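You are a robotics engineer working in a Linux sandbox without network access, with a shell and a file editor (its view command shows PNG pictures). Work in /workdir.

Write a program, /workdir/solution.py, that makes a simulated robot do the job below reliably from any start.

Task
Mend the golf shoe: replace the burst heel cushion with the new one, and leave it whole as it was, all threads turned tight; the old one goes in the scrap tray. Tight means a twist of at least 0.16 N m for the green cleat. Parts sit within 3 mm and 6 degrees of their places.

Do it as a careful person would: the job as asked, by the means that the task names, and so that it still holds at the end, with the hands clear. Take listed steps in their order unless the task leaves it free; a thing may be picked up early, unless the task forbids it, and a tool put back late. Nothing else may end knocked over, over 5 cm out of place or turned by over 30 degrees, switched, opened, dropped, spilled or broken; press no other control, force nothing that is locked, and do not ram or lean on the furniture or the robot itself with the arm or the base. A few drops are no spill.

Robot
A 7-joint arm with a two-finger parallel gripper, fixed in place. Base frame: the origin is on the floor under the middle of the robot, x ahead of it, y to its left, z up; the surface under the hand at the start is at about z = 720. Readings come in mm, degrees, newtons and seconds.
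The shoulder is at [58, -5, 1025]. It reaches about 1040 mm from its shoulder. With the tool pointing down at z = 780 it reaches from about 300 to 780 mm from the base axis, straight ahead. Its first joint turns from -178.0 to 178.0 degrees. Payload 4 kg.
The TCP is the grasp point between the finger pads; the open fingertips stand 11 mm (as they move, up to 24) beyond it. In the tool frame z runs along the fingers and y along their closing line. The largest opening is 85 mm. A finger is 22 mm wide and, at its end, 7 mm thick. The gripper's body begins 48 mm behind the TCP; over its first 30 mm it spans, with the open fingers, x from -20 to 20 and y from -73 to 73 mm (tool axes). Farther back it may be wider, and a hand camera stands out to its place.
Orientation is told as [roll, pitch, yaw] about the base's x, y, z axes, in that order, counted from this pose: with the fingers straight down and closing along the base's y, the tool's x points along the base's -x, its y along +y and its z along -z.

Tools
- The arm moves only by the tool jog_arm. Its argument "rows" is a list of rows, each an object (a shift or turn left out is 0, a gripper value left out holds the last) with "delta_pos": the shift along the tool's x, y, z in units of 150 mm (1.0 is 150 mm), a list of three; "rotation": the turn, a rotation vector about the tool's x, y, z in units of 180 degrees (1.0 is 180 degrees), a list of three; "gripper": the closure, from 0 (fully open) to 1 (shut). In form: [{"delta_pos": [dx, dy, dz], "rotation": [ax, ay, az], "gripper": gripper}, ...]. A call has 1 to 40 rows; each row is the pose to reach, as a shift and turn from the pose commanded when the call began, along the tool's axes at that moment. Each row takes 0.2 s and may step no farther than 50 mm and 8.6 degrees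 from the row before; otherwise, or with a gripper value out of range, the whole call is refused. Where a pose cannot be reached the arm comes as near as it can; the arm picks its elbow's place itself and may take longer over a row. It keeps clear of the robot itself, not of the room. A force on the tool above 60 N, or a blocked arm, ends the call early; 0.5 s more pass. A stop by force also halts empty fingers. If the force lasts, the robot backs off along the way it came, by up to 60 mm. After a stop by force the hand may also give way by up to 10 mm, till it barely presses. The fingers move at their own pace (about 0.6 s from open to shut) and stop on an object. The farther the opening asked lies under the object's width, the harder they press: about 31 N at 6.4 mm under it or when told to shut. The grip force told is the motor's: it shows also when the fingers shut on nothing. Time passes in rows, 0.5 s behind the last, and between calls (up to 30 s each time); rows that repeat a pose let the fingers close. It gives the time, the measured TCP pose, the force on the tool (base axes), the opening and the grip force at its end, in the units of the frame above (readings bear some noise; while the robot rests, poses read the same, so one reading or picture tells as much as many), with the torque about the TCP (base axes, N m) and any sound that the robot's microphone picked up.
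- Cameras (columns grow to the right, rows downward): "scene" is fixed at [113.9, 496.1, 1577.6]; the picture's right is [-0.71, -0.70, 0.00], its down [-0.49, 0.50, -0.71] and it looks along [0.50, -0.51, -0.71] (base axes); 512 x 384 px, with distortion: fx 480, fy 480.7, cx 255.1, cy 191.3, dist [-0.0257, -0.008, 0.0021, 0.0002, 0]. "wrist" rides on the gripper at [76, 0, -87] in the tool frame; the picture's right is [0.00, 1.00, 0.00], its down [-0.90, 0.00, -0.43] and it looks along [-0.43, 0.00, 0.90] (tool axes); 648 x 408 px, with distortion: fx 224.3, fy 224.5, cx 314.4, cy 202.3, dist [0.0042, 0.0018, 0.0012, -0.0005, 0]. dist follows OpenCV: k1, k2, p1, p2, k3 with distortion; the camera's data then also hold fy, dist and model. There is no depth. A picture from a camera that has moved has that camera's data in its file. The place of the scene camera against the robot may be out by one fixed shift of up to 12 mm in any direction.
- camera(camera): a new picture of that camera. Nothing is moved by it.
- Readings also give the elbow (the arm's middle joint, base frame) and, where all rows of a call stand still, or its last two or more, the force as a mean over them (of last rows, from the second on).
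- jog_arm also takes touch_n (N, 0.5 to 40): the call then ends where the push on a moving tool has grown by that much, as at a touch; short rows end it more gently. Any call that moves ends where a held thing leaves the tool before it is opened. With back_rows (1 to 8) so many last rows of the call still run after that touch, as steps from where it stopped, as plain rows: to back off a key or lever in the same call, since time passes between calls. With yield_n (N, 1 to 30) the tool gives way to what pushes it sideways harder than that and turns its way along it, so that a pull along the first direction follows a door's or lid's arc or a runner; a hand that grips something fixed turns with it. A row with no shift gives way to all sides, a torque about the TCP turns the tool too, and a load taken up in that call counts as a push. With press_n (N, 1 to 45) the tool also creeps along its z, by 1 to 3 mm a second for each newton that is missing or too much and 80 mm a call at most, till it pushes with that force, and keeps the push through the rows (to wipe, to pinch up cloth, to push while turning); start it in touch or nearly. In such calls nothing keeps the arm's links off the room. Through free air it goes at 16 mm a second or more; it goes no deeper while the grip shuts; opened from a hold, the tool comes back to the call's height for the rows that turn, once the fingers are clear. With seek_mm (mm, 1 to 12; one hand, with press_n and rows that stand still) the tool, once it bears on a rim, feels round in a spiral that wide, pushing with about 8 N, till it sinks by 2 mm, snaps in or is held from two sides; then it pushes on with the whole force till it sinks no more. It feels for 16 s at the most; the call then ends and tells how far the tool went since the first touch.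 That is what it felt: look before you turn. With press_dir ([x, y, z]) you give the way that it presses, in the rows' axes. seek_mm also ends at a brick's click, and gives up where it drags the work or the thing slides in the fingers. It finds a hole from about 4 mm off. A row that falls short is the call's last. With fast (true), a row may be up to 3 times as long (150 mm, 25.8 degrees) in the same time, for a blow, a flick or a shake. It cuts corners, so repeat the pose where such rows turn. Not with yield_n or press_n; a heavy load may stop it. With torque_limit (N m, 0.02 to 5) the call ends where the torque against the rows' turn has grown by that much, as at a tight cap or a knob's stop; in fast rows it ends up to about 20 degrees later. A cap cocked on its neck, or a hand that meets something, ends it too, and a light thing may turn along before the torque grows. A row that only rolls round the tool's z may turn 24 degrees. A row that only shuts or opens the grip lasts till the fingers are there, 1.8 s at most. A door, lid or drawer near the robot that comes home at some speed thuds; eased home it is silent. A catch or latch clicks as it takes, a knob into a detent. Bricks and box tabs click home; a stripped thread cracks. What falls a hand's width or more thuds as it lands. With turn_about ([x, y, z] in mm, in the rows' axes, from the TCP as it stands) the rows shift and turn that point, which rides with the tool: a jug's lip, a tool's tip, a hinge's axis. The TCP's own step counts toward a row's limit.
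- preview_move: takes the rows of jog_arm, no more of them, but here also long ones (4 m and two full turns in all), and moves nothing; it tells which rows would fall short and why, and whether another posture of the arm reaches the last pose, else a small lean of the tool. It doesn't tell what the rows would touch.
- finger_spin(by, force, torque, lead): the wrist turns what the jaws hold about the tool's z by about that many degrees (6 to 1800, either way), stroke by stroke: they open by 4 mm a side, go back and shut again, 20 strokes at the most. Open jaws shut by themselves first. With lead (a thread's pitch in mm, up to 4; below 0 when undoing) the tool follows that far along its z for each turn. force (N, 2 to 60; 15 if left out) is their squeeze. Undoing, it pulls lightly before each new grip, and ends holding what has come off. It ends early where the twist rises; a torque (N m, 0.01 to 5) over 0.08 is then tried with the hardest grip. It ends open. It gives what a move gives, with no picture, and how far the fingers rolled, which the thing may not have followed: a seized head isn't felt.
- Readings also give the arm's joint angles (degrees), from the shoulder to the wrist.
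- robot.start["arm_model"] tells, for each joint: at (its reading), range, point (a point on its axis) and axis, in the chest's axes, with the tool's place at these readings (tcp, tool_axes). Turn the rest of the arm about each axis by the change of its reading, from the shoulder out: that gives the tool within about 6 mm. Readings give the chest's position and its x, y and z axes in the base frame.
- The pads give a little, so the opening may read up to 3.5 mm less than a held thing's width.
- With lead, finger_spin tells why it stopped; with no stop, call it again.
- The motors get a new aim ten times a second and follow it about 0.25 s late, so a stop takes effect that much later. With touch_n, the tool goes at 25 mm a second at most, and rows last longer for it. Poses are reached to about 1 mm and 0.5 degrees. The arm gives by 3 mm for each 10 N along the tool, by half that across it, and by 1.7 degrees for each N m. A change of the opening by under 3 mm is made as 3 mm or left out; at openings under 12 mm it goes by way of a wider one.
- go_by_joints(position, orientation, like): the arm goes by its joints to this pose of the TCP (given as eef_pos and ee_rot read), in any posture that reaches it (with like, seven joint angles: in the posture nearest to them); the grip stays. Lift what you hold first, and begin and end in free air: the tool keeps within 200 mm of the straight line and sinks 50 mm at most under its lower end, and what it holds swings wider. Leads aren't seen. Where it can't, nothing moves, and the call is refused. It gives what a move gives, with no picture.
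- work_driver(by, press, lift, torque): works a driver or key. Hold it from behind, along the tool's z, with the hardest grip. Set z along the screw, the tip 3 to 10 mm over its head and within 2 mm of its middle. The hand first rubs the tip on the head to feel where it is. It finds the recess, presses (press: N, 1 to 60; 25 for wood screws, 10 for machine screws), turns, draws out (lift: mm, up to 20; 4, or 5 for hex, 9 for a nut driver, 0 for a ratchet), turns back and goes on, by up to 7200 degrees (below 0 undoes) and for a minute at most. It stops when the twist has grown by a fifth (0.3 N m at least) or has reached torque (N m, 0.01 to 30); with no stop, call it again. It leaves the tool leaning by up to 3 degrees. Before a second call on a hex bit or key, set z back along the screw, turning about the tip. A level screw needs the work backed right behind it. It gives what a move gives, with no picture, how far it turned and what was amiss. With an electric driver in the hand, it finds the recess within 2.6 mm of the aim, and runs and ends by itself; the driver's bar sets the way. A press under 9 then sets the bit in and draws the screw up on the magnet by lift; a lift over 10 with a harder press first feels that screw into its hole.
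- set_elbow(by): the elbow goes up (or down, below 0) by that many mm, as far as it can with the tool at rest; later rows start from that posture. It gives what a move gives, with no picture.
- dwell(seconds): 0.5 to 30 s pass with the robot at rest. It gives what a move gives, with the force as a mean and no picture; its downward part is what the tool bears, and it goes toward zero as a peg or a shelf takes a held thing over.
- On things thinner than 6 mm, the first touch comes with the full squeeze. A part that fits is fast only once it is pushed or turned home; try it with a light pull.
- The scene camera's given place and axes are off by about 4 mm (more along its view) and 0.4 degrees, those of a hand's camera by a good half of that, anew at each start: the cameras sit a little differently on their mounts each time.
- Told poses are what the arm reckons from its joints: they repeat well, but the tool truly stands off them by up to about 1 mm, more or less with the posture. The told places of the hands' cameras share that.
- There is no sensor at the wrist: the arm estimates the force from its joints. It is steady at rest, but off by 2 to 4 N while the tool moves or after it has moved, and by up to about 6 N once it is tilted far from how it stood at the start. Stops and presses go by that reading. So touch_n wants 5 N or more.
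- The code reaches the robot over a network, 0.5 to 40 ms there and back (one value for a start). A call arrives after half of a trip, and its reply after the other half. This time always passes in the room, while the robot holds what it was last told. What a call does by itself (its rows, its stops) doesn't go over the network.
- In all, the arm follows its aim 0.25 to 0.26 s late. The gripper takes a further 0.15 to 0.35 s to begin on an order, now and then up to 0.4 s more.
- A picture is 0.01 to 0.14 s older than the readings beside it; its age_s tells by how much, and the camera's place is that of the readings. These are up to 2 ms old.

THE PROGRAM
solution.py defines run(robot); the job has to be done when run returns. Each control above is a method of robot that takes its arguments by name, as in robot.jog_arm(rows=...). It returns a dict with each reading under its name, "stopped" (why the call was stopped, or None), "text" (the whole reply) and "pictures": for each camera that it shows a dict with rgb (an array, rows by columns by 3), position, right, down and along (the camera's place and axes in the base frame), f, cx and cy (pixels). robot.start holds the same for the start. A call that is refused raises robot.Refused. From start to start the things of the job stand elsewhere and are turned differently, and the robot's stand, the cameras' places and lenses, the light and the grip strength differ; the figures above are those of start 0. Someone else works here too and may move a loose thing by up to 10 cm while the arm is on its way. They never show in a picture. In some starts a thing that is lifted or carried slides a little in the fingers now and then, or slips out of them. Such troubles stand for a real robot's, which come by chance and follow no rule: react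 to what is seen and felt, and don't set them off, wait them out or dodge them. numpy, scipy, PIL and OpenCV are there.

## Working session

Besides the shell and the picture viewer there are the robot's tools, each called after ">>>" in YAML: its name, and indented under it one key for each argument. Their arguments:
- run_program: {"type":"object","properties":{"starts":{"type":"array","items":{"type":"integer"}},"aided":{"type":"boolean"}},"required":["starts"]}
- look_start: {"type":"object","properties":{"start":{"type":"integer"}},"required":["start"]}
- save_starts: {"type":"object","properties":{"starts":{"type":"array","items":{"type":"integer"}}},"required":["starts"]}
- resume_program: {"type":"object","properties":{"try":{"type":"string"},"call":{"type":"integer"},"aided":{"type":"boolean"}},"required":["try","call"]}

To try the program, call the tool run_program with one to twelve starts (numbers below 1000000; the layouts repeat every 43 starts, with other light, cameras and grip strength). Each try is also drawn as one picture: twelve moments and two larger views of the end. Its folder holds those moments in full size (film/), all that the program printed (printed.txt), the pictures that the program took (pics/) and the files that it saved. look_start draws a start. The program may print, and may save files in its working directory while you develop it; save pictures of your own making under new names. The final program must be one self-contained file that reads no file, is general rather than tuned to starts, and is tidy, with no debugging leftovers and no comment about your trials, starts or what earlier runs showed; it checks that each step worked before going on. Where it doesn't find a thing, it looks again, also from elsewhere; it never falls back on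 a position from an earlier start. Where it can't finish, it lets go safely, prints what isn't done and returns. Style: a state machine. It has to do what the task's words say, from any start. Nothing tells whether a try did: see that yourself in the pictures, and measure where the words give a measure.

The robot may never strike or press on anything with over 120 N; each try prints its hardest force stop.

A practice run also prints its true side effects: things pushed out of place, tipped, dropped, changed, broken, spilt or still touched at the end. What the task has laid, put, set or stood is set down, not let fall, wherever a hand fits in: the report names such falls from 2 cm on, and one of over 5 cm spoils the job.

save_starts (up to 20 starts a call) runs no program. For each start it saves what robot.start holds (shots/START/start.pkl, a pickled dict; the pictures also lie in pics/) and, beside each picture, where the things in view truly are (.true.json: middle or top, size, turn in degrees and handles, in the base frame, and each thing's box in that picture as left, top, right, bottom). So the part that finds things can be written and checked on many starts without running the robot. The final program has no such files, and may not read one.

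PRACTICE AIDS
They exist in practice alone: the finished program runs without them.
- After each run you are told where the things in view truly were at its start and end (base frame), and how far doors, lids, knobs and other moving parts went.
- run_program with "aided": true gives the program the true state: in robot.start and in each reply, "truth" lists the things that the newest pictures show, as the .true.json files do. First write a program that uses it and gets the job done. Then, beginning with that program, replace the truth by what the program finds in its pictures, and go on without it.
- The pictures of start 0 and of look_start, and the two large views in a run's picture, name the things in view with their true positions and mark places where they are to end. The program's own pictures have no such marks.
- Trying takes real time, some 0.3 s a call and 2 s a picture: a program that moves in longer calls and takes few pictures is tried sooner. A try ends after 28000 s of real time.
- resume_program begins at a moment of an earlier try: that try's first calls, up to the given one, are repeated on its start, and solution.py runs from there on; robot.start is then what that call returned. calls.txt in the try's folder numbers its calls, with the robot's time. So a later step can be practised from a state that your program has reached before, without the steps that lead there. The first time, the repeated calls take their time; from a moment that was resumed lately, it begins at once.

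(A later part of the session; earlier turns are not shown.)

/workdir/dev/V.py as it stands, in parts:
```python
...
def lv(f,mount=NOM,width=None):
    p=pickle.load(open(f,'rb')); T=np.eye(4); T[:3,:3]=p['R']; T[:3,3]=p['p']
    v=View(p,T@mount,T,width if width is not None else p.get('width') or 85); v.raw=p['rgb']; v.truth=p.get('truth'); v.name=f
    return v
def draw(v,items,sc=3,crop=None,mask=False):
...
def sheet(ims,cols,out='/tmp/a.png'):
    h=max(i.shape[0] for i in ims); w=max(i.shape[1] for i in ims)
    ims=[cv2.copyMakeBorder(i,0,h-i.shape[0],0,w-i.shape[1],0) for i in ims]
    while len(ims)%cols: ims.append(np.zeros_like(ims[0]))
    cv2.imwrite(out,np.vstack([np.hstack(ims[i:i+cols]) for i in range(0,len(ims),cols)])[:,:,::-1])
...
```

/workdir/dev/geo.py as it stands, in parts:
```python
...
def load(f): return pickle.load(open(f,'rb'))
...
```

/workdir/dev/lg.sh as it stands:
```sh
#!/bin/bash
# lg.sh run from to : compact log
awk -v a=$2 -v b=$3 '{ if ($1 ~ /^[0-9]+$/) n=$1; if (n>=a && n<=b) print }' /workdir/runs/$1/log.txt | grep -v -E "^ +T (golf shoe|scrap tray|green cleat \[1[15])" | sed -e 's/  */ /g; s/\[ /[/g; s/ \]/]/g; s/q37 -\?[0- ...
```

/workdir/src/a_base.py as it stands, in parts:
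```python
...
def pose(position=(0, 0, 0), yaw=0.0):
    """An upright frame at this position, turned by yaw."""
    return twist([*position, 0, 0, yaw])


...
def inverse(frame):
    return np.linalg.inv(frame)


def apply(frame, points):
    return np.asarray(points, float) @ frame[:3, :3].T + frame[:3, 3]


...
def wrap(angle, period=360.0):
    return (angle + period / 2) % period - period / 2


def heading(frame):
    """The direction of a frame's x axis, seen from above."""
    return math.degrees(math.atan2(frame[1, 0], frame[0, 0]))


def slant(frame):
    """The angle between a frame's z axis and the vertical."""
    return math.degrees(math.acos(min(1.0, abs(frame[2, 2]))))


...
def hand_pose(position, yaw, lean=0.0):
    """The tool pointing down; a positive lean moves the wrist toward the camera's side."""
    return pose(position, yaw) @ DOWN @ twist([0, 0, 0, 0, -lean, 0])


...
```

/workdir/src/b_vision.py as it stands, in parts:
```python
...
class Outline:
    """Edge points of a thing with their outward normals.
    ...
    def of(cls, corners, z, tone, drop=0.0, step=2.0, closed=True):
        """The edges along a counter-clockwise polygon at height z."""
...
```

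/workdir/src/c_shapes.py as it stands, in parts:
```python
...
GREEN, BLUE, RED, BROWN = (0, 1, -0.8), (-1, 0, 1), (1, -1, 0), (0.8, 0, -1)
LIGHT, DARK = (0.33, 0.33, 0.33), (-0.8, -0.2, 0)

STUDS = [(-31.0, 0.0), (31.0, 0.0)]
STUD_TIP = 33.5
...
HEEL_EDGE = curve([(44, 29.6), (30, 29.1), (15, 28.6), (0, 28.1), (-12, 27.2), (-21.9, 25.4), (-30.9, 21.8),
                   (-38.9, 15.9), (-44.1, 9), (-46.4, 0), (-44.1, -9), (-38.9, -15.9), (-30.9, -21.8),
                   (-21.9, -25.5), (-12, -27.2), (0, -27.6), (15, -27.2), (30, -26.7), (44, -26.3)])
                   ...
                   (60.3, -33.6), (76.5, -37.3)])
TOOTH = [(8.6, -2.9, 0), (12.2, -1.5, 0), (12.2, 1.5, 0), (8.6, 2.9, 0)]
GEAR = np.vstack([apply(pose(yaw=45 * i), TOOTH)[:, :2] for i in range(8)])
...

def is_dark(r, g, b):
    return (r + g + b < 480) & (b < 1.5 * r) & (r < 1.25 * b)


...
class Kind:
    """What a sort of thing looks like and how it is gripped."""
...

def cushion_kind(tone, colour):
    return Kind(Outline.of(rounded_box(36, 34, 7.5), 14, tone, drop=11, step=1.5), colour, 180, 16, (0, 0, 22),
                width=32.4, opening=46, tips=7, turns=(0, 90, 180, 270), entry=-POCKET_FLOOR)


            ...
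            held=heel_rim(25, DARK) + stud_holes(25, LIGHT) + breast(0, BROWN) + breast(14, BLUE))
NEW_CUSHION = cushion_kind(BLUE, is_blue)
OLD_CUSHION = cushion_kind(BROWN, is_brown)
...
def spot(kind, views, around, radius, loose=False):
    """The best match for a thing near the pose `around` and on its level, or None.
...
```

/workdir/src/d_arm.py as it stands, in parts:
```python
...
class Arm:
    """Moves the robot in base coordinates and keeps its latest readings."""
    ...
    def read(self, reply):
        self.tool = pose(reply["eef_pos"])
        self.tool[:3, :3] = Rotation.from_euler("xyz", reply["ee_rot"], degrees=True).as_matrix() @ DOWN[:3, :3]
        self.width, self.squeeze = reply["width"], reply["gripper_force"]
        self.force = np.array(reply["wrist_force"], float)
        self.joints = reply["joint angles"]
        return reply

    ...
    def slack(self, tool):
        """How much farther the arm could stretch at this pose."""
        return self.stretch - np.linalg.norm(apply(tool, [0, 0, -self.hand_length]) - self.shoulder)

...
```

View /workdir/runs/016_start5/film.png

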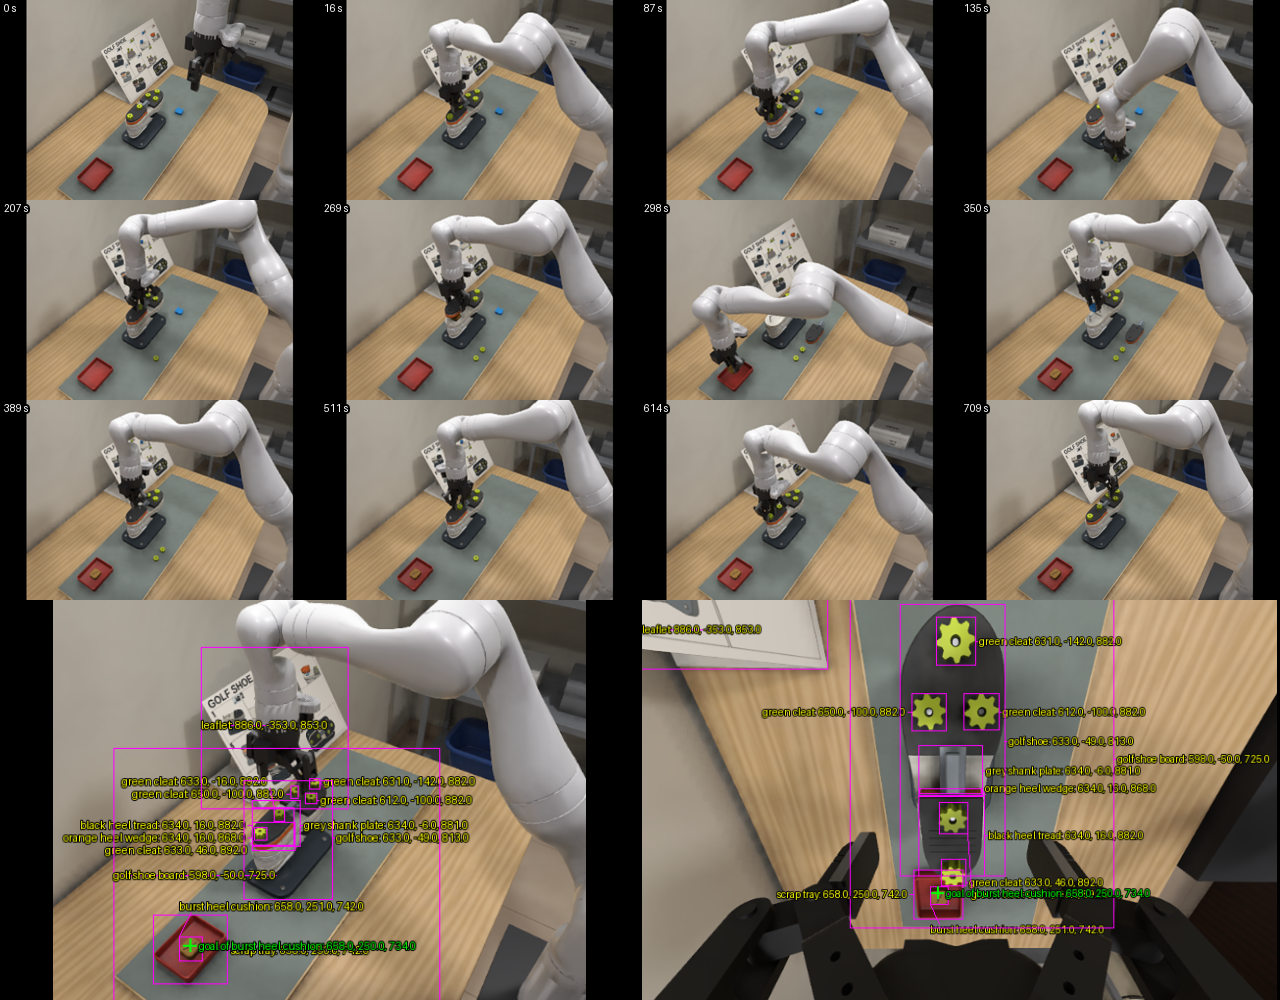

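```bash
cd /workdir; dev/lg.sh 016_start5 51 161 230
```

```text
51 257s jog 3 [501.7 14.5 801.2] [0. 0. 90.1] F [-2.4 -0.2 0.4] w 35.9 0.0 -78 
== end_task the front heel cleat (call 51, real 744)
== begin_task the heel's three layers (call 51, real 744)
52 259s jog 5 [501.2 15.3 964.9] [0. 0. 90.1] F [-1.1 0.8 1.] w 35.9 0.1 -83 
53 260s jog 4 [631.5 -36. 963.4] [0.2 0.1 89.8] F [-1.2 0.7 0.1] w 85.3 0.0 -78 
54 261s jog 1 [631.4 -36. 964.2] [0. 0.1 89.8] F [-0.4 0.3 1.] w 85.3 0.0 -78 
55 picture
 watch_shoe True [631.69 14.86 859.45] -90.03
== grasp the heel's three layers (call 55, real 750)
56 262s jog 2 [631.5 4.1 926.9] [0. 0.1 89.8] F [-0.3 -0.9 -0.7] w 70.5 0.1 -81 
57 picture
 spot r25 n1 [-0.44 -0.01 -0. -0. -0. 0.] sup 0.95 seen 1.00
58 263s jog 1 [631.9 5.2 911.5] [0. 0.1 89.8] F [-1. -0.8 -0.2] w 70.5 0.1 -81 
59 265s jog 6 {'touch_n': 6.0} [631.8 5.2 882.5] [0. 0.1 89.8] F [-1. 0. 1.] w 70.5 0.0 -80 
60 picture
 spot r4 n1 [-0.21 0.05 0.12 0.37 -1.13 0.14] sup 0.94 seen 0.88
61 267s jog 1 [631.7 5.5 882.8] [0. 0.1 89.8] F [-0.9 -0.2 1.8] w 57.2 42.7 -80 
62 268s jog 7 [631.9 5.5 924.4] [0. 0.1 89.8] F [-1.7 -0.3 -1.2] w 57.2 42.8 -81 
== park the heel's three layers (call 62, real 771)
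63 269s jog 2 [631.6 5.6 964.7] [0. 0.1 89.8] F [-2.2 1.5 -0.5] w 57.2 42.8 -82 
64 picture
 feel_hold True [9.51 0.82 -23.25 -0.3 -0.07 0.18]
65 272s jog 4 [503.2 -84.7 963.8] [0.2 0. 90.] F [-1.4 0.8 -0.2] w 57.2 42.6 -70 
66 274s jog 7 [502.9 -83.7 781.5] [0.2 0. 90.] F [-1.1 0.6 -1.] w 57.2 42.7 -63 
67 275s jog 1 [502.4 -85.4 762.2] [0.2 0.1 89.9] F [-3.5 -1.2 0.9] w 57.2 42.8 -62 
68 277s jog 7 {'touch_n': 6.0} [503.1 -84.6 752.1] [-0.1 0.1 89.9] F [-4.3 0.4 0.7] w 57.2 42.5 -62 row 6: TOUCH
69 278s jog 1 [503.1 -84.7 752.] [0.2 -0.4 89.9] F [-3.4 0.2 0.9] w 70.5 0.1 -61 
70 279s jog 3 [502.7 -85.1 797.3] [0.3 -0.1 89.9] F [-1.5 0.5 0.1] w 70.5 0.0 -63 
== end_task the heel's three layers (call 70, real 801)
== begin_task the burst cushion (call 70, real 801)
71 281s jog 5 [503.7 -85.5 964.] [0.4 -0.1 89.9] F [-1.7 0.3 -0.2] w 70.5 0.1 -69 
72 283s jog 4 [631.8 -35.7 964.6] [0.2 -0.1 89.8] F [-2.4 0.4 -0.1] w 85.3 0.0 -77 
73 284s jog 1 [631.7 -35.7 964.4] [0.2 -0.1 89.8] F [-2.2 0.5 -0.2] w 85.3 0.1 -77 
74 picture
 watch_shoe True [631.84 14.75 859.45] -90.03
== grasp the burst cushion (call 74, real 807)
75 285s jog 2 [632.1 13.8 929.9] [0.3 0. 89.8] F [-0.5 -1.3 -0.1] w 46.3 0.1 -82 
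76 picture
 spot r25 n1 [0.2 -0.18 -5. -0. -0. 0.2] sup 0.93 seen 1.00
77 286s jog 2 [631.3 14.3 905.2] [0.2 -0.1 90.4] F [0.4 0.5 1.7] w 46.3 0.0 -81 
78 287s jog 5 {'touch_n': 6.0} [632.2 14.6 884.6] [0.2 -0.1 90.3] F [-0.1 0.3 0.7] w 46.3 0.1 -80 
79 picture
 spot r4 n1 [-0.72 -0.18 -5.89 -0.16 1.17 0.34] sup 0.94 seen 1.00
80 290s jog 1 [632.2 14.8 885.8] [-0.2 0. 90.3] F [-0.8 -0.3 2.5] w 32.5 42.9 -80 
81 292s jog 7 [631.6 15.2 926.8] [-0.2 0. 90.3] F [0.1 0.9 -1.8] w 32.5 42.9 -81 
== scrap the burst cushion (call 81, real 822)
82 293s jog 2 [631.5 15. 963.8] [-0.2 0. 90.3] F [-1.4 -0.7 0.9] w 32.5 42.6 -82 
83 295s jog 5 [653.4 236.6 974.5] [-0.2 0.1 89.8] F [-2.1 -0.3 -0.1] w 32.5 42.9 -105 
84 picture
 spot r260 n1 [-234.95 24.72 -131. 0. -0. -180.] sup 0.98 seen 1.00
85 297s jog 1 [656.6 250.5 964.2] [-0.2 0.2 89.9] F [-1.1 0.1 0.5] w 32.5 42.2 -106 
86 298s jog 6 [657.3 250.5 804.3] [0.2 -0.2 89.9] F [-1.7 -0.3 1.2] w 32.5 42.4 -103 
87 300s jog 7 {'touch_n': 6.0} [656.6 249.8 769.] [0.3 -0.2 89.9] F [-1.2 -1. 0.7] w 32.5 42.9 -103 
88 picture
89 302s jog 5 {'touch_n': 6.0} [656.8 250.7 764.3] [-0.1 0.2 89.9] F [-1.9 0.1 1.4] w 32.5 42.9 -103 row 5: TOUCH
90 303s jog 1 [656.9 250.7 764.3] [-0.1 0.2 89.9] F [-1.6 0.3 1.1] w 46.0 0.1 -103 
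91 304s jog 3 [656.6 250. 809.3] [-0.2 0.2 89.9] F [-0.5 0.3 -1.6] w 46.0 0.1 -104 
== check_scrap the burst cushion (call 91, real 845)
 T new cushion [229.8 -77.7 -121.4] 7.0 0
 T orange heel wedge [88.8 -126.8 -122.4] -90.0 0
 T grey shank plate [110.8 -126.8 -109.4] -90.0 0
 T black heel tread [88.8 -126.8 -108.4] -90.0 0
 T green cleat [-50.2 -128.9 -123.4] 90.0 0
 T green cleat [-1.2 -127.8 -123.4] 90.0 0
 T burst heel cushion [-236.3 26. -117.5] -90.0 0
92 306s jog 5 [656.9 249.1 963.4] [-0.1 0.3 89.9] F [-1.6 1. -1.] w 46.0 0.1 -106 
93 306s jog 1 [656.3 242.5 974.9] [0.2 -0.3 89.9] F [-2.3 0.4 -0.6] w 46.0 0.1 -106 
94 picture
 spot r260 n1 [-234.88 24.62 -131. 0. -0. -179.88] sup 1.00 seen 1.00
95 picture
== end_task the burst cushion (call 95, real 848)
== begin_task the new cushion (call 95, real 848)
== locate the new cushion (call 95, real 848)
 T new cushion [229.8 -77.7 -121.4] 7.0 0
 T orange heel wedge [88.8 -126.8 -122.4] -90.0 0
 T grey shank plate [110.8 -126.8 -109.4] -90.0 0
 T black heel tread [88.8 -126.8 -108.4] -90.0 0
 T green cleat [-50.2 -128.9 -123.4] 90.0 0
 T green cleat [-1.2 -127.8 -123.4] 90.0 0
 T burst heel cushion [-236.3 26. -117.5] -90.0 0
96 309s jog 12 [612.2 -252.7 973.1] [-0.1 -0.3 90.1] F [-2. 2.8 -0.1] w 46.0 0.0 -57 
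97 picture
 spot r260 n1 [230.5 -79.37 -131. 0. -0. -174.76] sup 0.69 seen 1.00
== grasp the new cushion (call 97, real 853)
98 312s jog 2 [553.1 -215.8 964.5] [0. 0.2 95.3] F [-2.3 -1. 0.9] w 46.0 0.1 -52 
99 314s jog 6 [552.6 -216. 803.6] [0.2 0.1 95.2] F [-0.6 -0.4 1.9] w 46.0 0.0 -49 
100 picture
 spot r25 n1 [229.49 -79.62 -131. 0. -0. -83.81] sup 0.88 seen 1.00
101 315s jog 2 [552.4 -214.7 779.1] [-0.2 -0.2 96.2] F [-1.2 1.7 0.3] w 46.0 0.1 -47 
102 316s jog 4 {'touch_n': 6.0} [552.4 -215.5 758.8] [-0.2 -0.2 96.2] F [-1.2 1.1 0.] w 46.0 0.1 -46 
103 picture
 spot r4 n1 [229. -79.75 -131.12 -2.5 2.38 -83.5] sup 0.99 seen 1.00
104 318s jog 1 [552.4 -215.5 759.2] [-0.2 -0.1 96.2] F [-1. 1. 0.3] w 34.3 43.2 -46 
105 319s jog 3 [552.8 -214.9 801.] [-0.2 -0.2 96.1] F [-2.6 -0.2 -0.6] w 34.3 42.6 -47 
== park the new cushion (call 105, real 869)
106 321s jog 5 [553. -214.3 963.7] [0. 0.1 96.1] F [-1.6 0.5 -0.5] w 34.3 42.9 -51 
107 picture
 feel_hold True [0.76 0.74 -30.81 0.1 0.24 -90.05]
108 325s jog 11 [503.2 214.5 964.4] [-0.3 0. 179.9] F [-0.4 1.5 0.6] w 34.3 43.0 -28 
109 327s jog 6 [502.1 215.6 789.2] [-0.1 -0.2 179.9] F [-1.5 0.1 -0.4] w 34.3 43.0 -28 
110 328s jog 1 [503. 215.8 768.7] [-0.1 -0.2 179.9] F [-0.6 1.1 -0.7] w 34.3 43.0 -28 
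111 330s jog 7 {'touch_n': 6.0} [502.7 215.5 759.4] [-0.1 -0.2 179.9] F [-2. -0.3 1.5] w 34.3 42.7 -28 row 6: TOUCH
112 331s jog 1 [502.7 215.6 759.4] [-0.1 -0.2 179.9] F [-1.9 -0.1 1.2] w 46.0 0.0 -28 
113 332s jog 3 [502.6 215.5 804.2] [-0.2 -0.2 179.9] F [-0.6 -0.5 0.] w 46.0 0.0 -28 
== grasp the new cushion (call 113, real 890)
114 334s jog 5 [502.1 215. 963.9] [-0.2 -0.2 179.9] F [-2.7 -0.7 -0.2] w 46.0 0.1 -27 
115 337s jog 11 [501.6 215.2 963.9] [-0.1 -0.1 90.2] F [0.5 0.1 1.] w 46.0 0.1 -108 
116 339s jog 6 [502. 215.2 805.] [-0.1 -0.1 90.4] F [-1.4 0.6 -0.3] w 46.0 0.1 -104 
117 picture
 spot r25 n1 [-201.08 -129.51 -131. -0. -0. 0.45] sup 0.98 seen 1.00
118 340s jog 2 [502.6 215.8 779.1] [-0.1 -0.1 90.3] F [-0.9 0.8 0.7] w 46.0 0.1 -103 
119 342s jog 4 {'touch_n': 6.0} [502.3 216.2 759.1] [0. -0.1 90.4] F [-0.3 -0.9 -0.1] w 46.0 0.1 -102 
120 picture
 spot r4 n1 [-201.31 -129.76 -131.05 -0.33 1.05 -0.27] sup 0.91 seen 1.00
121 344s jog 1 [502.4 216.2 759.6] [-0.1 -0.1 90.4] F [-0.1 -0.8 0.8] w 32.5 43.4 -102 
122 345s jog 3 [502.9 215.9 801.6] [-0.1 -0.1 90.4] F [-0.8 1.8 -0.7] w 32.5 43.3 -103 
== insert the new cushion (call 122, real 906)
123 346s jog 5 [501.9 216.5 964.2] [-0.1 -0.1 90.4] F [-0.4 -1.1 -1.] w 32.5 42.8 -107 
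124 348s jog 7 [632.6 -34.5 963.7] [-0.1 0.1 90.] F [-0.9 0.7 0.6] w 32.5 42.4 -78 
125 349s jog 1 [631.8 -35.8 964.9] [-0.2 0.2 89.9] F [-1.8 0.7 0.5] w 32.5 43.6 -78 
126 picture
 watch_shoe True [631.76 14.77 859.45] -90.04
127 picture
 feel_hold True [-0.25 -0.01 -31.12 0.1 -0.17 0.02]
128 350s jog 2 [631.2 15.4 936.9] [-0.2 0.3 89.9] F [0.2 0.2 2.3] w 32.5 43.0 -82 
129 picture
 feel_hold True [-0.11 -0.02 -31.09 0.1 -0.67 0.02]
130 352s jog 5 [631.2 15.3 895.6] [0.3 0.4 89.9] F [-2.6 0.6 1.2] w 32.5 43.2 -82 
131 353s jog 5 {'touch_n': 8} [631.6 15.4 884.9] [-0.1 0.8 89.9] F [-1.8 1. 1.1] w 32.5 43.1 -82 
132 354s jog 1 [631.4 15.5 883.8] [-0.1 0.8 89.9] F [-1.7 0.8 0.6] w 46.0 0.0 -82 
133 355s jog 3 [632.3 15.5 928.7] [-0.1 0.8 89.9] F [-1.2 0.2 0.2] w 46.0 0.1 -83 
== check_seat the new cushion (call 133, real 925)
 T new cushion [-0.2 1.2 4.6] 90.0 0
 T orange heel wedge [88.9 -126.7 -122.4] -90.0 0
 T grey shank plate [110.9 -126.7 -109.4] -90.0 0
 T black heel tread [88.9 -126.7 -108.4] -90.0 0
 T green cleat [-50.1 -128.8 -123.4] 90.0 0
 T green cleat [-1.1 -127.8 -123.4] 90.0 0
 T burst heel cushion [-236.2 26.1 -117.5] -90.0 0
134 357s jog 1 [631.7 14.6 924.8] [-0.1 -0.1 89.9] F [-1.9 1.1 0.5] w 0.0 34.6 -82 
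135 358s jog 2 [632. 15. 902.7] [-0.1 -0.1 89.9] F [0. -1.2 0.7] w 0.0 34.9 -82 
136 360s jog 7 {'touch_n': 6.0} [631.9 14.9 894.6] [-0.1 0. 89.9] F [-1.8 -0.3 0.5] w 0.0 34.2 -81 row 7: TOUCH
137 361s jog 1 [632.1 14.6 924.6] [0.1 0. 90.4] F [-1.2 0.4 0.2] w 0.0 34.1 -81 
 feel_top -0.70
== end_task the new cushion (call 137, real 934)
== begin_task the heel's three layers (call 137, real 934)
== grasp the heel's three layers (call 137, real 934)
138 362s jog 2 [632.3 14.9 964.3] [0.1 -0.1 90.4] F [-1.9 0.2 1.1] w 0.0 34.5 -82 
139 363s jog 4 [501.2 -85.1 964.8] [-0.1 -0.3 90.] F [-1.6 0.8 1.3] w 69.9 0.0 -69 
140 365s jog 6 [501. -85.9 796.6] [0.2 0.2 89.9] F [-2. 0. 0.5] w 69.9 0.1 -64 
141 picture
 spot r25 n1 [89.14 -129.57 -131. -0. -0. -0.1] sup 0.83 seen 1.00
142 366s jog 1 [501.5 -85. 780.6] [0.2 0.2 90.] F [-1.3 -0.3 1.7] w 69.9 0.0 -63 
143 367s jog 6 {'touch_n': 6.0} [501.6 -84.7 751.3] [0.2 0.2 89.9] F [-2.1 -0.4 1.2] w 69.9 0.1 -62 
144 picture
 spot r4 n1 [89.69 -129.88 -130.35 -0.46 -1.22 -0.17] sup 0.80 seen 0.86
145 369s jog 1 [501.8 -84.5 751.8] [0. 0.3 89.9] F [-1.9 1. 1.3] w 56.7 42.8 -62 
146 370s jog 3 [501.5 -84.5 793.6] [0. 0.3 89.9] F [-1.7 0.5 -2.] w 56.7 42.7 -63 
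== insert the heel's three layers (call 146, real 951)
147 372s jog 5 [501.8 -84.6 963.4] [0. 0.3 89.9] F [0.2 -0.5 0.9] w 56.7 42.6 -70 
148 374s jog 4 [631.7 -35.6 964.6] [0.1 -0.3 89.9] F [-1.8 0.6 1.1] w 56.7 41.9 -77 
149 375s jog 1 [631.7 -35.6 964.4] [0.1 -0.3 89.9] F [-2. 0.7 1.] w 56.7 42.3 -77 
150 picture
 watch_shoe True [631.62 15. 859.45] -90.04
151 picture
 feel_hold True [9.86 0.71 -22.92 -0.08 -0.1 -0.53]
152 376s jog 2 [631.8 4.4 928.4] [-0.3 0.2 90.3] F [-1.4 -1.6 -1.1] w 56.7 42.3 -80 
153 picture
 feel_hold True [9.92 0.71 -22.94 -0.13 -0.19 -0.53]
154 377s jog 1 [632.2 4.9 921.3] [0.1 0.4 90.3] F [-0.5 -1.8 0.6] w 56.7 42.3 -80 
155 381s jog 17 {'touch_n': 8} [632.6 5.4 882.3] [0.1 0.4 90.3] F [-1.1 0.7 3.] w 56.7 42.7 -80 
156 382s jog 1 [632.6 5.4 882.3] [0.1 0.4 90.3] F [-0.5 0.7 -0.4] w 69.9 0.1 -80 
157 384s jog 3 [632.6 5.6 925.5] [0.1 0.4 90.3] F [-2.6 -0.1 0.3] w 69.9 0.0 -80 
== check_seat the heel's three layers (call 157, real 986)
 T new cushion [0. 1.4 4.6] 90.0 0
 T orange heel wedge [-1. 2.4 8.6] -90.0 0
 T grey shank plate [21. 2.4 21.6] -90.0 0
 T black heel tread [-1. 2.4 22.6] -90.0 0
 T green cleat [-49.9 -128.7 -123.4] 90.0 0
 T green cleat [-0.9 -127.6 -123.4] 90.0 0
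158 385s jog 1 [631.7 14.9 938.4] [0.2 -0.2 90.1] F [-1.5 -0.6 1.4] w 0.0 33.7 -81 
159 386s jog 2 [631.9 14.5 916.1] [0.3 -0.2 90.1] F [-0.9 0. -0.1] w 0.0 33.2 -81 
160 388s jog 6 {'touch_n': 6.0} [631.1 15.3 909.2] [0.3 -0.2 90.1] F [-2.3 -0.5 1.2] w 0.0 33.1 -81 row 6: TOUCH
161 389s jog 1 [632. 14.2 937.8] [-0.4 0.2 90.] F [-1.5 0.4 1.9] w 0.0 33.4 -82 
 feel_top -0.10
== end_task the heel's three layers (call 161, real 995)
== begin_task the front heel cleat (call 161, real 995)
== grasp the front heel cleat (call 161, real 995)
```

```bash
cd /workdir; ls runs/011_start0 | head -50; ls runs/011_start0/pics; cat runs/011_start0/printed.txt | cut -c1-200 | head -60
```

```text
calls.txt
film
film.png
pics
platea.pkl
plateb.pkl
plateg.pkl
plateh.pkl
platep.pkl
plateq.pkl
printed.txt
sc.pkl
seata.pkl
seatb.pkl
seatc.pkl
seatd.pkl
seate.pkl
seatf.pkl
solution.py
treada.pkl
treadb.pkl
treadg.pkl
treadh.pkl
treadp.pkl
treadq.pkl
wedgea.pkl
wedgeb.pkl
wedgeg.pkl
wedgeh.pkl
wedgep.pkl
wedgeq.pkl
105_wrist.json
105_wrist.png
107_wrist.json
107_wrist.png
112_wrist.json
112_wrist.png
114_wrist.json
114_wrist.png
122_wrist.json
122_wrist.png
124_wrist.json
124_wrist.png
128_wrist.json
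128_wrist.png
130_wrist.json
130_wrist.png
135_wrist.json
135_wrist.png
137_wrist.json
137_wrist.png
145_wrist.json
145_wrist.png
147_wrist.json
147_wrist.png
151_wrist.json
151_wrist.png
153_wrist.json
153_wrist.png
159_wrist.json
159_wrist.png
161_wrist.json
161_wrist.png
168_wrist.json
168_wrist.png
170_wrist.json
170_wrist.png
174_wrist.json
174_wrist.png
177_wrist.json
177_wrist.png
179_wrist.json
179_wrist.png
181_wrist.json
181_wrist.png
184_wrist.json
184_wrist.png
186_wrist.json
186_wrist.png
187_scene.json
187_scene.png
[fine 7] clock: 299.3 | p: [633.4, 107.8, 899.4] | ee_rot: [-0.3, 0.0, 90.1] | F: [-0.5, -0.4, -0.1] | T: [-0.01, -0.28, 0.08] | width: 68.4 | gf: 0.0 | q: [20.8, 44.5, 20.4, 69.1, -15.2, 68.7, -90.2]
[grip 12] clock: 300.9 | p: [633.5, 107.7, 899.8] | ee_rot: [-0.4, 0.0, 90.2] | F: [-0.6, -0.6, 0.0] | mean force: [-0.56, -0.71, 0.25] | T: [0.06, -0.26, 0.01] | width: 54.8 | gf: 30.5 | q: [20.8, 44
   T black heel tread [634.0, 116.0, 882.0] [93.0, 58.0, 8.0] -90.0 0 [878.0, 886.0]
[dz 18] clock: 303.0 | p: [633.6, 107.8, 944.7] | ee_rot: [-0.4, 0.0, 90.2] | F: [0.4, -0.5, -3.0] | T: [0.03, -0.1, -0.2] | width: 54.8 | gf: 30.0 | q: [20.7, 42.2, 21.0, 64.8, -14.3, 75.0, -91.0]
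   T black heel tread [634.0, 116.0, 927.0] [93.0, 58.0, 8.0] -90.0 0 [923.0, 931.0]
[dz 32] clock: 309.6 | p: [505.0, 114.5, 752.0] | ee_rot: [-0.4, 0.0, 90.2] | F: [0.8, -0.9, -1.3] | T: [0.22, -0.22, 0.01] | width: 54.8 | gf: 30.8 | q: [24.5, 44.3, 15.2, 104.7, -19.4, 33.2, -86.9] 
   T black heel tread [505.0, 123.0, 734.0] [93.0, 58.0, 8.0] -90.0 0 [730.0, 738.0]
[fine 49] clock: 321.4 | p: [633.5, 46.8, 903.7] | ee_rot: [0.0, 0.2, 89.8] | F: [-0.4, -0.4, -2.7] | T: [-0.03, -0.24, -0.2] | width: 24.4 | gf: 0.1 | q: [15.8, 43.5, 21.8, 70.5, -15.7, 68.9, -84.0]
[grip 51] clock: 322.6 | p: [633.9, 46.7, 903.8] | ee_rot: [0.0, 0.2, 89.7] | F: [1.4, -0.3, -2.3] | mean force: [0.59, -0.32, -2.29] | T: [-0.09, -0.25, -0.3] | width: 20.4 | gf: 30.9 | q: [15.8, 43.
   T grey shank plate [637.0, 94.0, 898.0] [136.0, 58.0, 12.0] -91.0 37 [875.0, 920.0]
[dz 55] clock: 324.7 | p: [633.6, 46.8, 949.7] | ee_rot: [0.0, 0.2, 89.8] | F: [0.6, -0.3, -2.9] | T: [0.02, -0.17, -0.18] | width: 20.4 | gf: 30.8 | q: [15.7, 41.2, 22.4, 66.0, -14.8, 75.4, -84.9]
   T grey shank plate [637.0, 94.0, 943.0] [136.0, 58.0, 12.0] -91.0 37 [921.0, 966.0]
[dz 65] clock: 330.6 | p: [505.7, -69.6, 758.7] | ee_rot: [0.0, 0.2, 89.9] | F: [-0.6, 1.0, -1.1] | T: [-0.1, -0.46, 0.22] | width: 20.4 | gf: 30.6 | q: [2.5, 43.2, 17.2, 106.0, -21.0, 33.9, -62.3] | 
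   T grey shank plate [502.0, -24.0, 736.0] [136.0, 58.0, 12.0] -86.0 0 [730.0, 743.0]
[fine 82] clock: 344.4 | p: [633.8, 107.8, 884.5] | ee_rot: [0.3, -0.1, 90.0] | F: [1.1, -1.0, -0.7] | T: [0.22, -0.04, -0.04] | width: 68.0 | gf: 0.1 | q: [21.1, 45.9, 21.4, 69.4, -16.5, 67.9, -89.4]
[grip 86] clock: 346.1 | p: [633.7, 107.7, 884.3] | ee_rot: [0.3, -0.1, 90.1] | F: [1.1, -0.8, -0.9] | mean force: [0.93, -0.95, -0.81] | T: [0.18, -0.04, -0.07] | width: 57.2 | gf: 30.4 | q: [21.1, 4
   T orange heel wedge [634.0, 116.0, 869.0] [93.0, 58.0, 14.0] -90.0 0 [861.0, 876.0]
[dz 90] clock: 348.2 | p: [633.8, 107.7, 929.4] | ee_rot: [0.3, -0.1, 90.0] | F: [0.9, -0.6, -1.2] | T: [0.24, -0.07, -0.35] | width: 57.2 | gf: 30.6 | q: [21.0, 43.5, 22.0, 65.4, -15.6, 74.1, -90.2]
   T orange heel wedge [634.0, 115.0, 914.0] [93.0, 58.0, 14.0] -90.0 0 [907.0, 921.0]
[dz 100] clock: 354.1 | p: [504.0, -180.4, 753.3] | ee_rot: [0.3, -0.1, 90.0] | F: [-0.2, -0.8, 1.0] | T: [0.13, -0.06, -0.03] | width: 57.2 | gf: 30.4 | q: [-10.4, 46.3, 18.4, 99.9, -21.8, 37.7, -48.
   T orange heel wedge [504.0, -173.0, 738.0] [93.0, 58.0, 14.0] -90.0 0 [730.0, 745.0]
[go 128] clock: 378.8 | p: [633.1, 114.4, 964.9] | ee_rot: [-0.1, 0.1, 89.9] | F: [0.3, -0.9, -0.8] | T: [0.15, -0.19, -0.06] | width: 68.0 | gf: 0.1 | q: [21.3, 41.8, 21.5, 61.8, -14.3, 78.7, -92.2]
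```

```bash
cd /workdir; cat > /tmp/s.py <<'E'
exec(open('dev/V.py').read())
import json
rows=[]
for s in range(40):
    st=pickle.load(open(f'shots/{s}/start.pkl','rb'))
    class R: start=st
    arm=Arm(R)
    fs=glob.glob(f'shots/{s}/**/*.true.json',recursive=True)
    T=[]
    for f in fs:
        j=json.load(open(f)); T+= j if isinstance(j,list) else j.get('things',j)
    d={t['name']:t for t in T}
    if s==0: print(d.keys(), d['black heel tread'], arm.shoulder, arm.stretch, arm.hand_length)
    if 'black heel tread' not in d: print(s,'no tread'); continue
    c=np.array(d['black heel tread']['centre']); y=d['black heel tread']['yaw']
    shoe=pose([c[0],c[1],861],y)
    sl=[arm.slack(hand_pose(apply(shoe,p),0)) for p in([50,0,105],[-31,0,105],[90,0,175])]
    print(s,c[:2],'r %.0f az %.0f yaw-az %.0f'%(np.hypot(*c[:2]),np.degrees(np.arctan2(c[1],c[0])),wrap(y-np.degrees(np.arctan2(c[1],c[0])))),np.array(sl).round(0),*[apply(inverse(shoe),d[k]['centre'])[:2].round(0) for k in('new cushion','scrap tray','leaflet') if k in d])
E
python3 /tmp/s.py
```

```text
dict_keys(['new cushion', 'orange heel wedge', 'grey shank plate', 'black heel tread', 'green cleat', 'scrap tray']) {'name': 'black heel tread', 'centre': [634.0, 116.0, 882.0], 'size': [93.0, 58.0, 8.0], 'yaw': -90.0, 'tilt': 0, 'foot_top_z': [878.0, 886.0], 'box': [183, 199, 231, 236]} [  59.9    0.  1024.9] 735.2297244272863 309.50012924068386Traceback (most recent call last):
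  File "/tmp/s.py", line 18, in <module>
    print(s,c[:2],'r %.0f az %.0f yaw-az %.0f'%(np.hypot(*c[:2]),np.degrees(np.arctan2(c[1],c[0])),wrap(y-np.degrees(np.arctan2(c[1],c[0])))),np.array(sl).round(0),*[apply(inverse(shoe),d[k]['centre'])[:2].round(0) for k in('new cushion','scrap tray','leaflet') if k in d])
                                                                                                                                                                                          ~~~~^^^^^^^^^^
KeyError: 'centre'
```

```bash
cd /workdir; sed -i "s/for k in('new cushion','scrap tray','leaflet') if k in d/for k in('new cushion','scrap tray') if 'centre' in d.get(k,{})/" /tmp/s.py; python3 /tmp/s.py | tail -40
cat > /tmp/s2.py <<'E'
exec(open('dev/V.py').read())
ims=[]
for n in 'tread plate wedge'.split():
    for k in 'abp':
        v=lv(f'runs/011_start0/{n}{k}.pkl'); ims.append(draw(v,[],sc=1))
sheet(ims,3)
E
python3 /tmp/s2.py
```

```text
0 [634. 116.] r 645 az 10 yaw-az -100 [105.  92.  77.] [236.   8.]
1 [634.  16.] r 634 az 1 yaw-az -91 [108. 107.  73.] [264. -25.]
2 [684. 166.] r 704 az 14 yaw-az -104 [53. 34. 29.] [268.  42.]
3 [634. -84.] r 640 az -8 yaw-az -82 [ 95. 107.  55.] [236.  35.]
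4 [684. 166.] r 704 az 14 yaw-az -104 [53. 34. 29.] [220. -15.]
5 [634.  16.] r 634 az 1 yaw-az -91 [108. 107.  73.] [231. -80.]
6 [684.  16.] r 684 az 1 yaw-az -91 [62. 61. 30.] [260. -56.]
7 [634. 216.] r 670 az 19 yaw-az -109 [87. 62. 66.] [233.  30.]
8 [684. -34.] r 685 az -3 yaw-az -87 [57. 63. 23.] [282. -32.]
9 [ 634. -134.] r 648 az -12 yaw-az -78 [ 82. 100.  40.] [257. -48.]
10 [634. -84.] r 640 az -8 yaw-az -82 [ 95. 107.  55.] [290.  30.]
11 [684. -34.] r 685 az -3 yaw-az -87 [58. 63. 23.] [262. -24.]
12 [634. -84.] r 640 az -8 yaw-az -82 [ 95. 107.  55.] [241. -52.]
13 [634. 116.] r 645 az 10 yaw-az -100 [105.  92.  77.] [238.   2.]
14 [634. 116.] r 645 az 10 yaw-az -100 [105.  92.  77.] [237.  70.]
15 [634.  16.] r 634 az 1 yaw-az -91 [108. 107.  74.] [267. -74.]
16 [634.  16.] r 634 az 1 yaw-az -91 [108. 107.  74.] [258. -59.]
17 [684. 266.] r 734 az 21 yaw-az -111 [29.  0. 12.] [236.  -9.]
18 [634. 116.] r 645 az 10 yaw-az -100 [105.  92.  77.] [245.  -8.]
19 [684. -34.] r 685 az -3 yaw-az -87 [57. 63. 23.] [254. -28.]
20 [634. -84.] r 640 az -8 yaw-az -82 [ 95. 106.  55.] [269.   3.]
21 [684.  16.] r 684 az 1 yaw-az -91 [62. 61. 30.] [287. -46.]
22 [634. 116.] r 645 az 10 yaw-az -100 [105.  92.  77.] [233.  66.]
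23 [634. 116.] r 645 az 10 yaw-az -100 [105.  92.  77.] [224.  41.]
24 [ 684. -134.] r 697 az -11 yaw-az -79 [38. 55. -1.] [261. -12.]
25 [684. -34.] r 685 az -3 yaw-az -87 [57. 63. 23.] [279.  -2.]
26 [ 601. -366.] r 704 az -31 yaw-az -104 [43. 29. 17.] [228. -39.]
27 [ 634. -134.] r 648 az -12 yaw-az -78 [ 83. 101.  41.] [233. -68.] [-234.   24.]
28 [634. 216.] r 670 az 19 yaw-az -109 [88. 62. 66.] [225.  19.]
29 [634.  16.] r 634 az 1 yaw-az -91 [108. 107.  74.] [278. -42.]
30 [684. -34.] r 685 az -3 yaw-az -87 [57. 63. 23.] [229. -77.]
31 [ 684. -184.] r 708 az -15 yaw-az -75 [ 23.  45. -18.] [291.   7.]
32 [634.  16.] r 634 az 1 yaw-az -91 [108. 107.  73.] [250. -17.]
33 [634. 116.] r 645 az 10 yaw-az -100 [105.  92.  77.] [237.  67.]
34 [634. -34.] r 635 az -3 yaw-az -87 [103. 109.  66.] [250. -15.]
35 [684. -34.] r 685 az -3 yaw-az -87 [57. 63. 23.] [282.  26.]
36 [634. 316.] r 708 az 26 yaw-az -116 [54. 19. 40.] [237.  30.]
37 [634. 116.] r 645 az 10 yaw-az -100 [105.  92.  77.] [232.  25.]
38 [684. -34.] r 685 az -3 yaw-az -87 [57. 63. 23.] [273. -17.]
39 [634. -84.] r 640 az -8 yaw-az -82 [ 95. 107.  55.] [245.  -8.]
```

View /tmp/a.png

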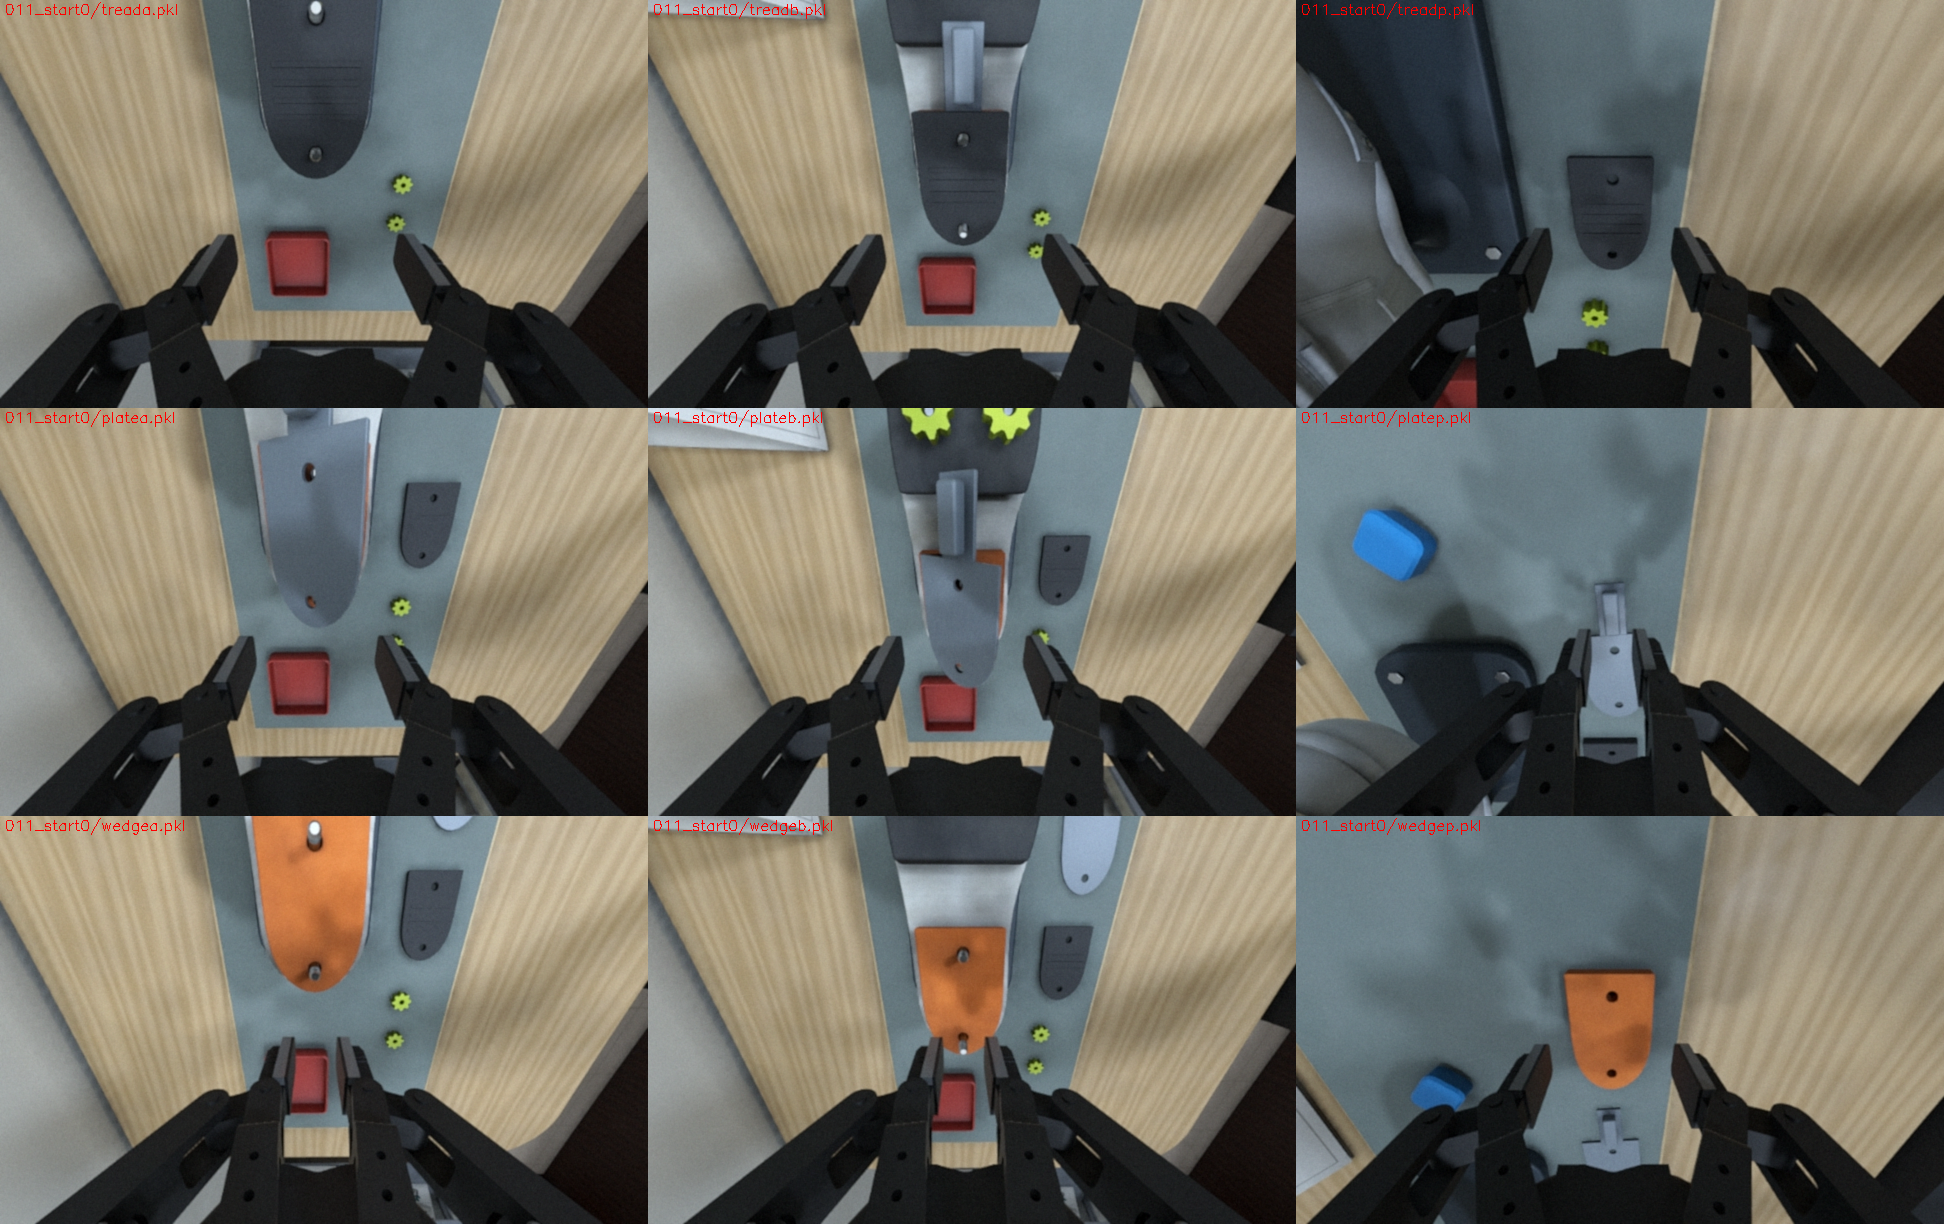

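```bash
cd /workdir; mkdir -p bak; cp -r src bak/src_016; python3 - <<'E'
import re
p='src/c_shapes.py'; s=open(p).read()
s=s.replace('''LIGHT, DARK = (0.33, 0.33, 0.33), (-0.8, -0.2, 0)
''','''LIGHT, DARK, STEEL = (0.33, 0.33, 0.33), (-0.8, -0.2, 0), (0, -1.2, 1.3)
''')
s=s.replace('''TOOTH = [''','''LAYER = np.vstack([HEEL_EDGE, [(45.6, -24.7), (45.6, 28)]])
SHANK = np.vstack([LAYER[:-1], [(45.6, -10.7), (89, -10.7), (89, 10.7), (45.6, 10.7)], LAYER[-1:]])
TOOTH = [''')
s=s.replace('''def is_dark(r, g, b):''','''def is_orange(r, g, b):
    return (r > 1.3 * g) & (g > 1.25 * b)


def is_steel(r, g, b):
    return (b > 1.05 * g) & (b < 1.7 * r) & (r + g + b > 240)


def is_dark(r, g, b):''')
s=s.replace('''NEW_CUSHION = ''','''WEDGE = layer_kind(14, BROWN, is_orange, width=57.2, tips=3)
TREAD = layer_kind(8, DARK, is_dark, width=55, tips=3.5)
PLATE = Kind(Outline.of(-SHANK, 3, STEEL, 3), is_steel, 360, 3, (-65, 18, 30),
             width=10, opening=24, grip_x=-64, tips=5, turns=(180, 0), entry=STUD_TIP - 14)
NEW_CUSHION = ''')
s=s.replace('''def cushion_kind(''','''def layer_kind(height, tone, colour, **grip):
    return Kind(Outline.of(LAYER, height, tone, height), colour, 360, height, (-18, 22, 30),
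                opening=70, grip_x=10, turns=(180, 0), **grip)


def cushion_kind(''')
open(p,'w').write(s)
E
cat > /tmp/s2.py <<'E'
exec(open('dev/V.py').read())
ims=[]
import time
for n,K,nm in (('tread',TREAD,'black heel tread'),('plate',PLATE,'grey shank plate'),('wedge',WEDGE,'orange heel wedge')):
    for f in ['treadp','platep','plateq','wedgep','wedgeq','wedgeb','seata','seatb','seatc']:
        v=lv(f'runs/011_start0/{f}.pkl')
        t0=time.time(); fit=spot(K,[v],pose((520,-30,730)),260,loose=True); dt=time.time()-t0
        tr=[t for t in v.truth or [] if t['name']==nm]
        print(n,f,fit and (fit.pose[:3,3],round(heading(fit.pose),1),round(slant(fit.pose),1),round(fit.support,2),round(fit.seen,2)),tr and (tr[0].get('centre'),tr[0].get('yaw')),'%.1f'%dt)
        if fit and f in('plateq','wedgeq','seatb','platep'): ims.append(draw(v,[(K.outline,fit.pose)],sc=1))
sheet(ims,3)
E
python3 /tmp/s2.py
```

```text
tread treadp (array([504.19, 119.66, 731.42]), -89.8, 1.5, 0.99, 1.0) ([505.0, 123.0, 734.0], -90.0) 0.4
tread platep None ([505.0, 123.0, 734.0], -90.0) 0.4
tread plateq None ([505.0, 123.0, 734.0], -90.0) 0.4
tread wedgep None ([505.0, 123.0, 734.0], -90.0) 0.4
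tread wedgeq None ([505.0, 123.0, 734.0], -90.0) 0.4
tread wedgeb (array([506.51, 119.11, 733.33]), -90.1, 0.6, 1.0, 1.0) ([505.0, 123.0, 734.0], -90.0) 0.4
tread seata (array([506.04, 119.84, 732.31]), -90.1, 1.1, 1.0, 1.0) ([505.0, 123.0, 734.0], -90.0) 0.4
tread seatb (array([506.04, 119.3 , 732.71]), -90.3, 0.5, 1.0, 1.0) ([505.0, 123.0, 734.0], -90.0) 0.4
tread seatc (array([506.45, 117.55, 733.53]), -90.0, 1.2, 1.0, 1.0) ([505.0, 123.0, 734.0], -90.0) 0.4
plate treadp None ([640.0, 94.0, 897.0], -90.0) 0.2
plate platep None ([502.0, -24.0, 736.0], -86.0) 0.2
plate plateq (array([499.5 ,  -4.62, 730.67]), 94.3, 0.8, 0.9, 0.76) ([502.0, -24.0, 736.0], -86.0) 0.2
plate wedgep None ([502.0, -24.0, 736.0], -86.0) 0.2
plate wedgeq (array([499.23,  -4.21, 730.61]), 94.2, 1.3, 0.89, 1.0) ([502.0, -24.0, 736.0], -86.0) 0.2
plate wedgeb None ([502.0, -24.0, 736.0], -86.0) 0.2
plate seata None ([502.0, -24.0, 736.0], -86.0) 0.2
plate seatb None ([502.0, -24.0, 736.0], -86.0) 0.2
plate seatc (array([499.36,  -6.57, 730.44]), 94.6, 2.6, 0.98, 0.73) ([502.0, -24.0, 736.0], -86.0) 0.2
wedge treadp None ([634.0, 116.0, 868.0], -90.0) 0.4
wedge platep None ([634.0, 116.0, 868.0], -90.0) 0.4
wedge plateq None ([634.0, 116.0, 868.0], -90.0) 0.4
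wedge wedgep (array([ 503.28, -175.56,  731.25]), -90.1, 1.2, 0.98, 1.0) ([504.0, -173.0, 738.0], -90.0) 0.4
wedge wedgeq (array([ 503.32, -175.54,  731.8 ]), -90.1, 1.1, 1.0, 1.0) ([504.0, -173.0, 738.0], -90.0) 0.4
wedge wedgeb None ([634.0, 116.0, 868.0], -90.0) 0.4
wedge seata None ([504.0, -173.0, 738.0], -90.0) 0.4
wedge seatb None ([504.0, -173.0, 738.0], -90.0) 0.4
wedge seatc None ([504.0, -173.0, 738.0], -90.0) 0.4
```

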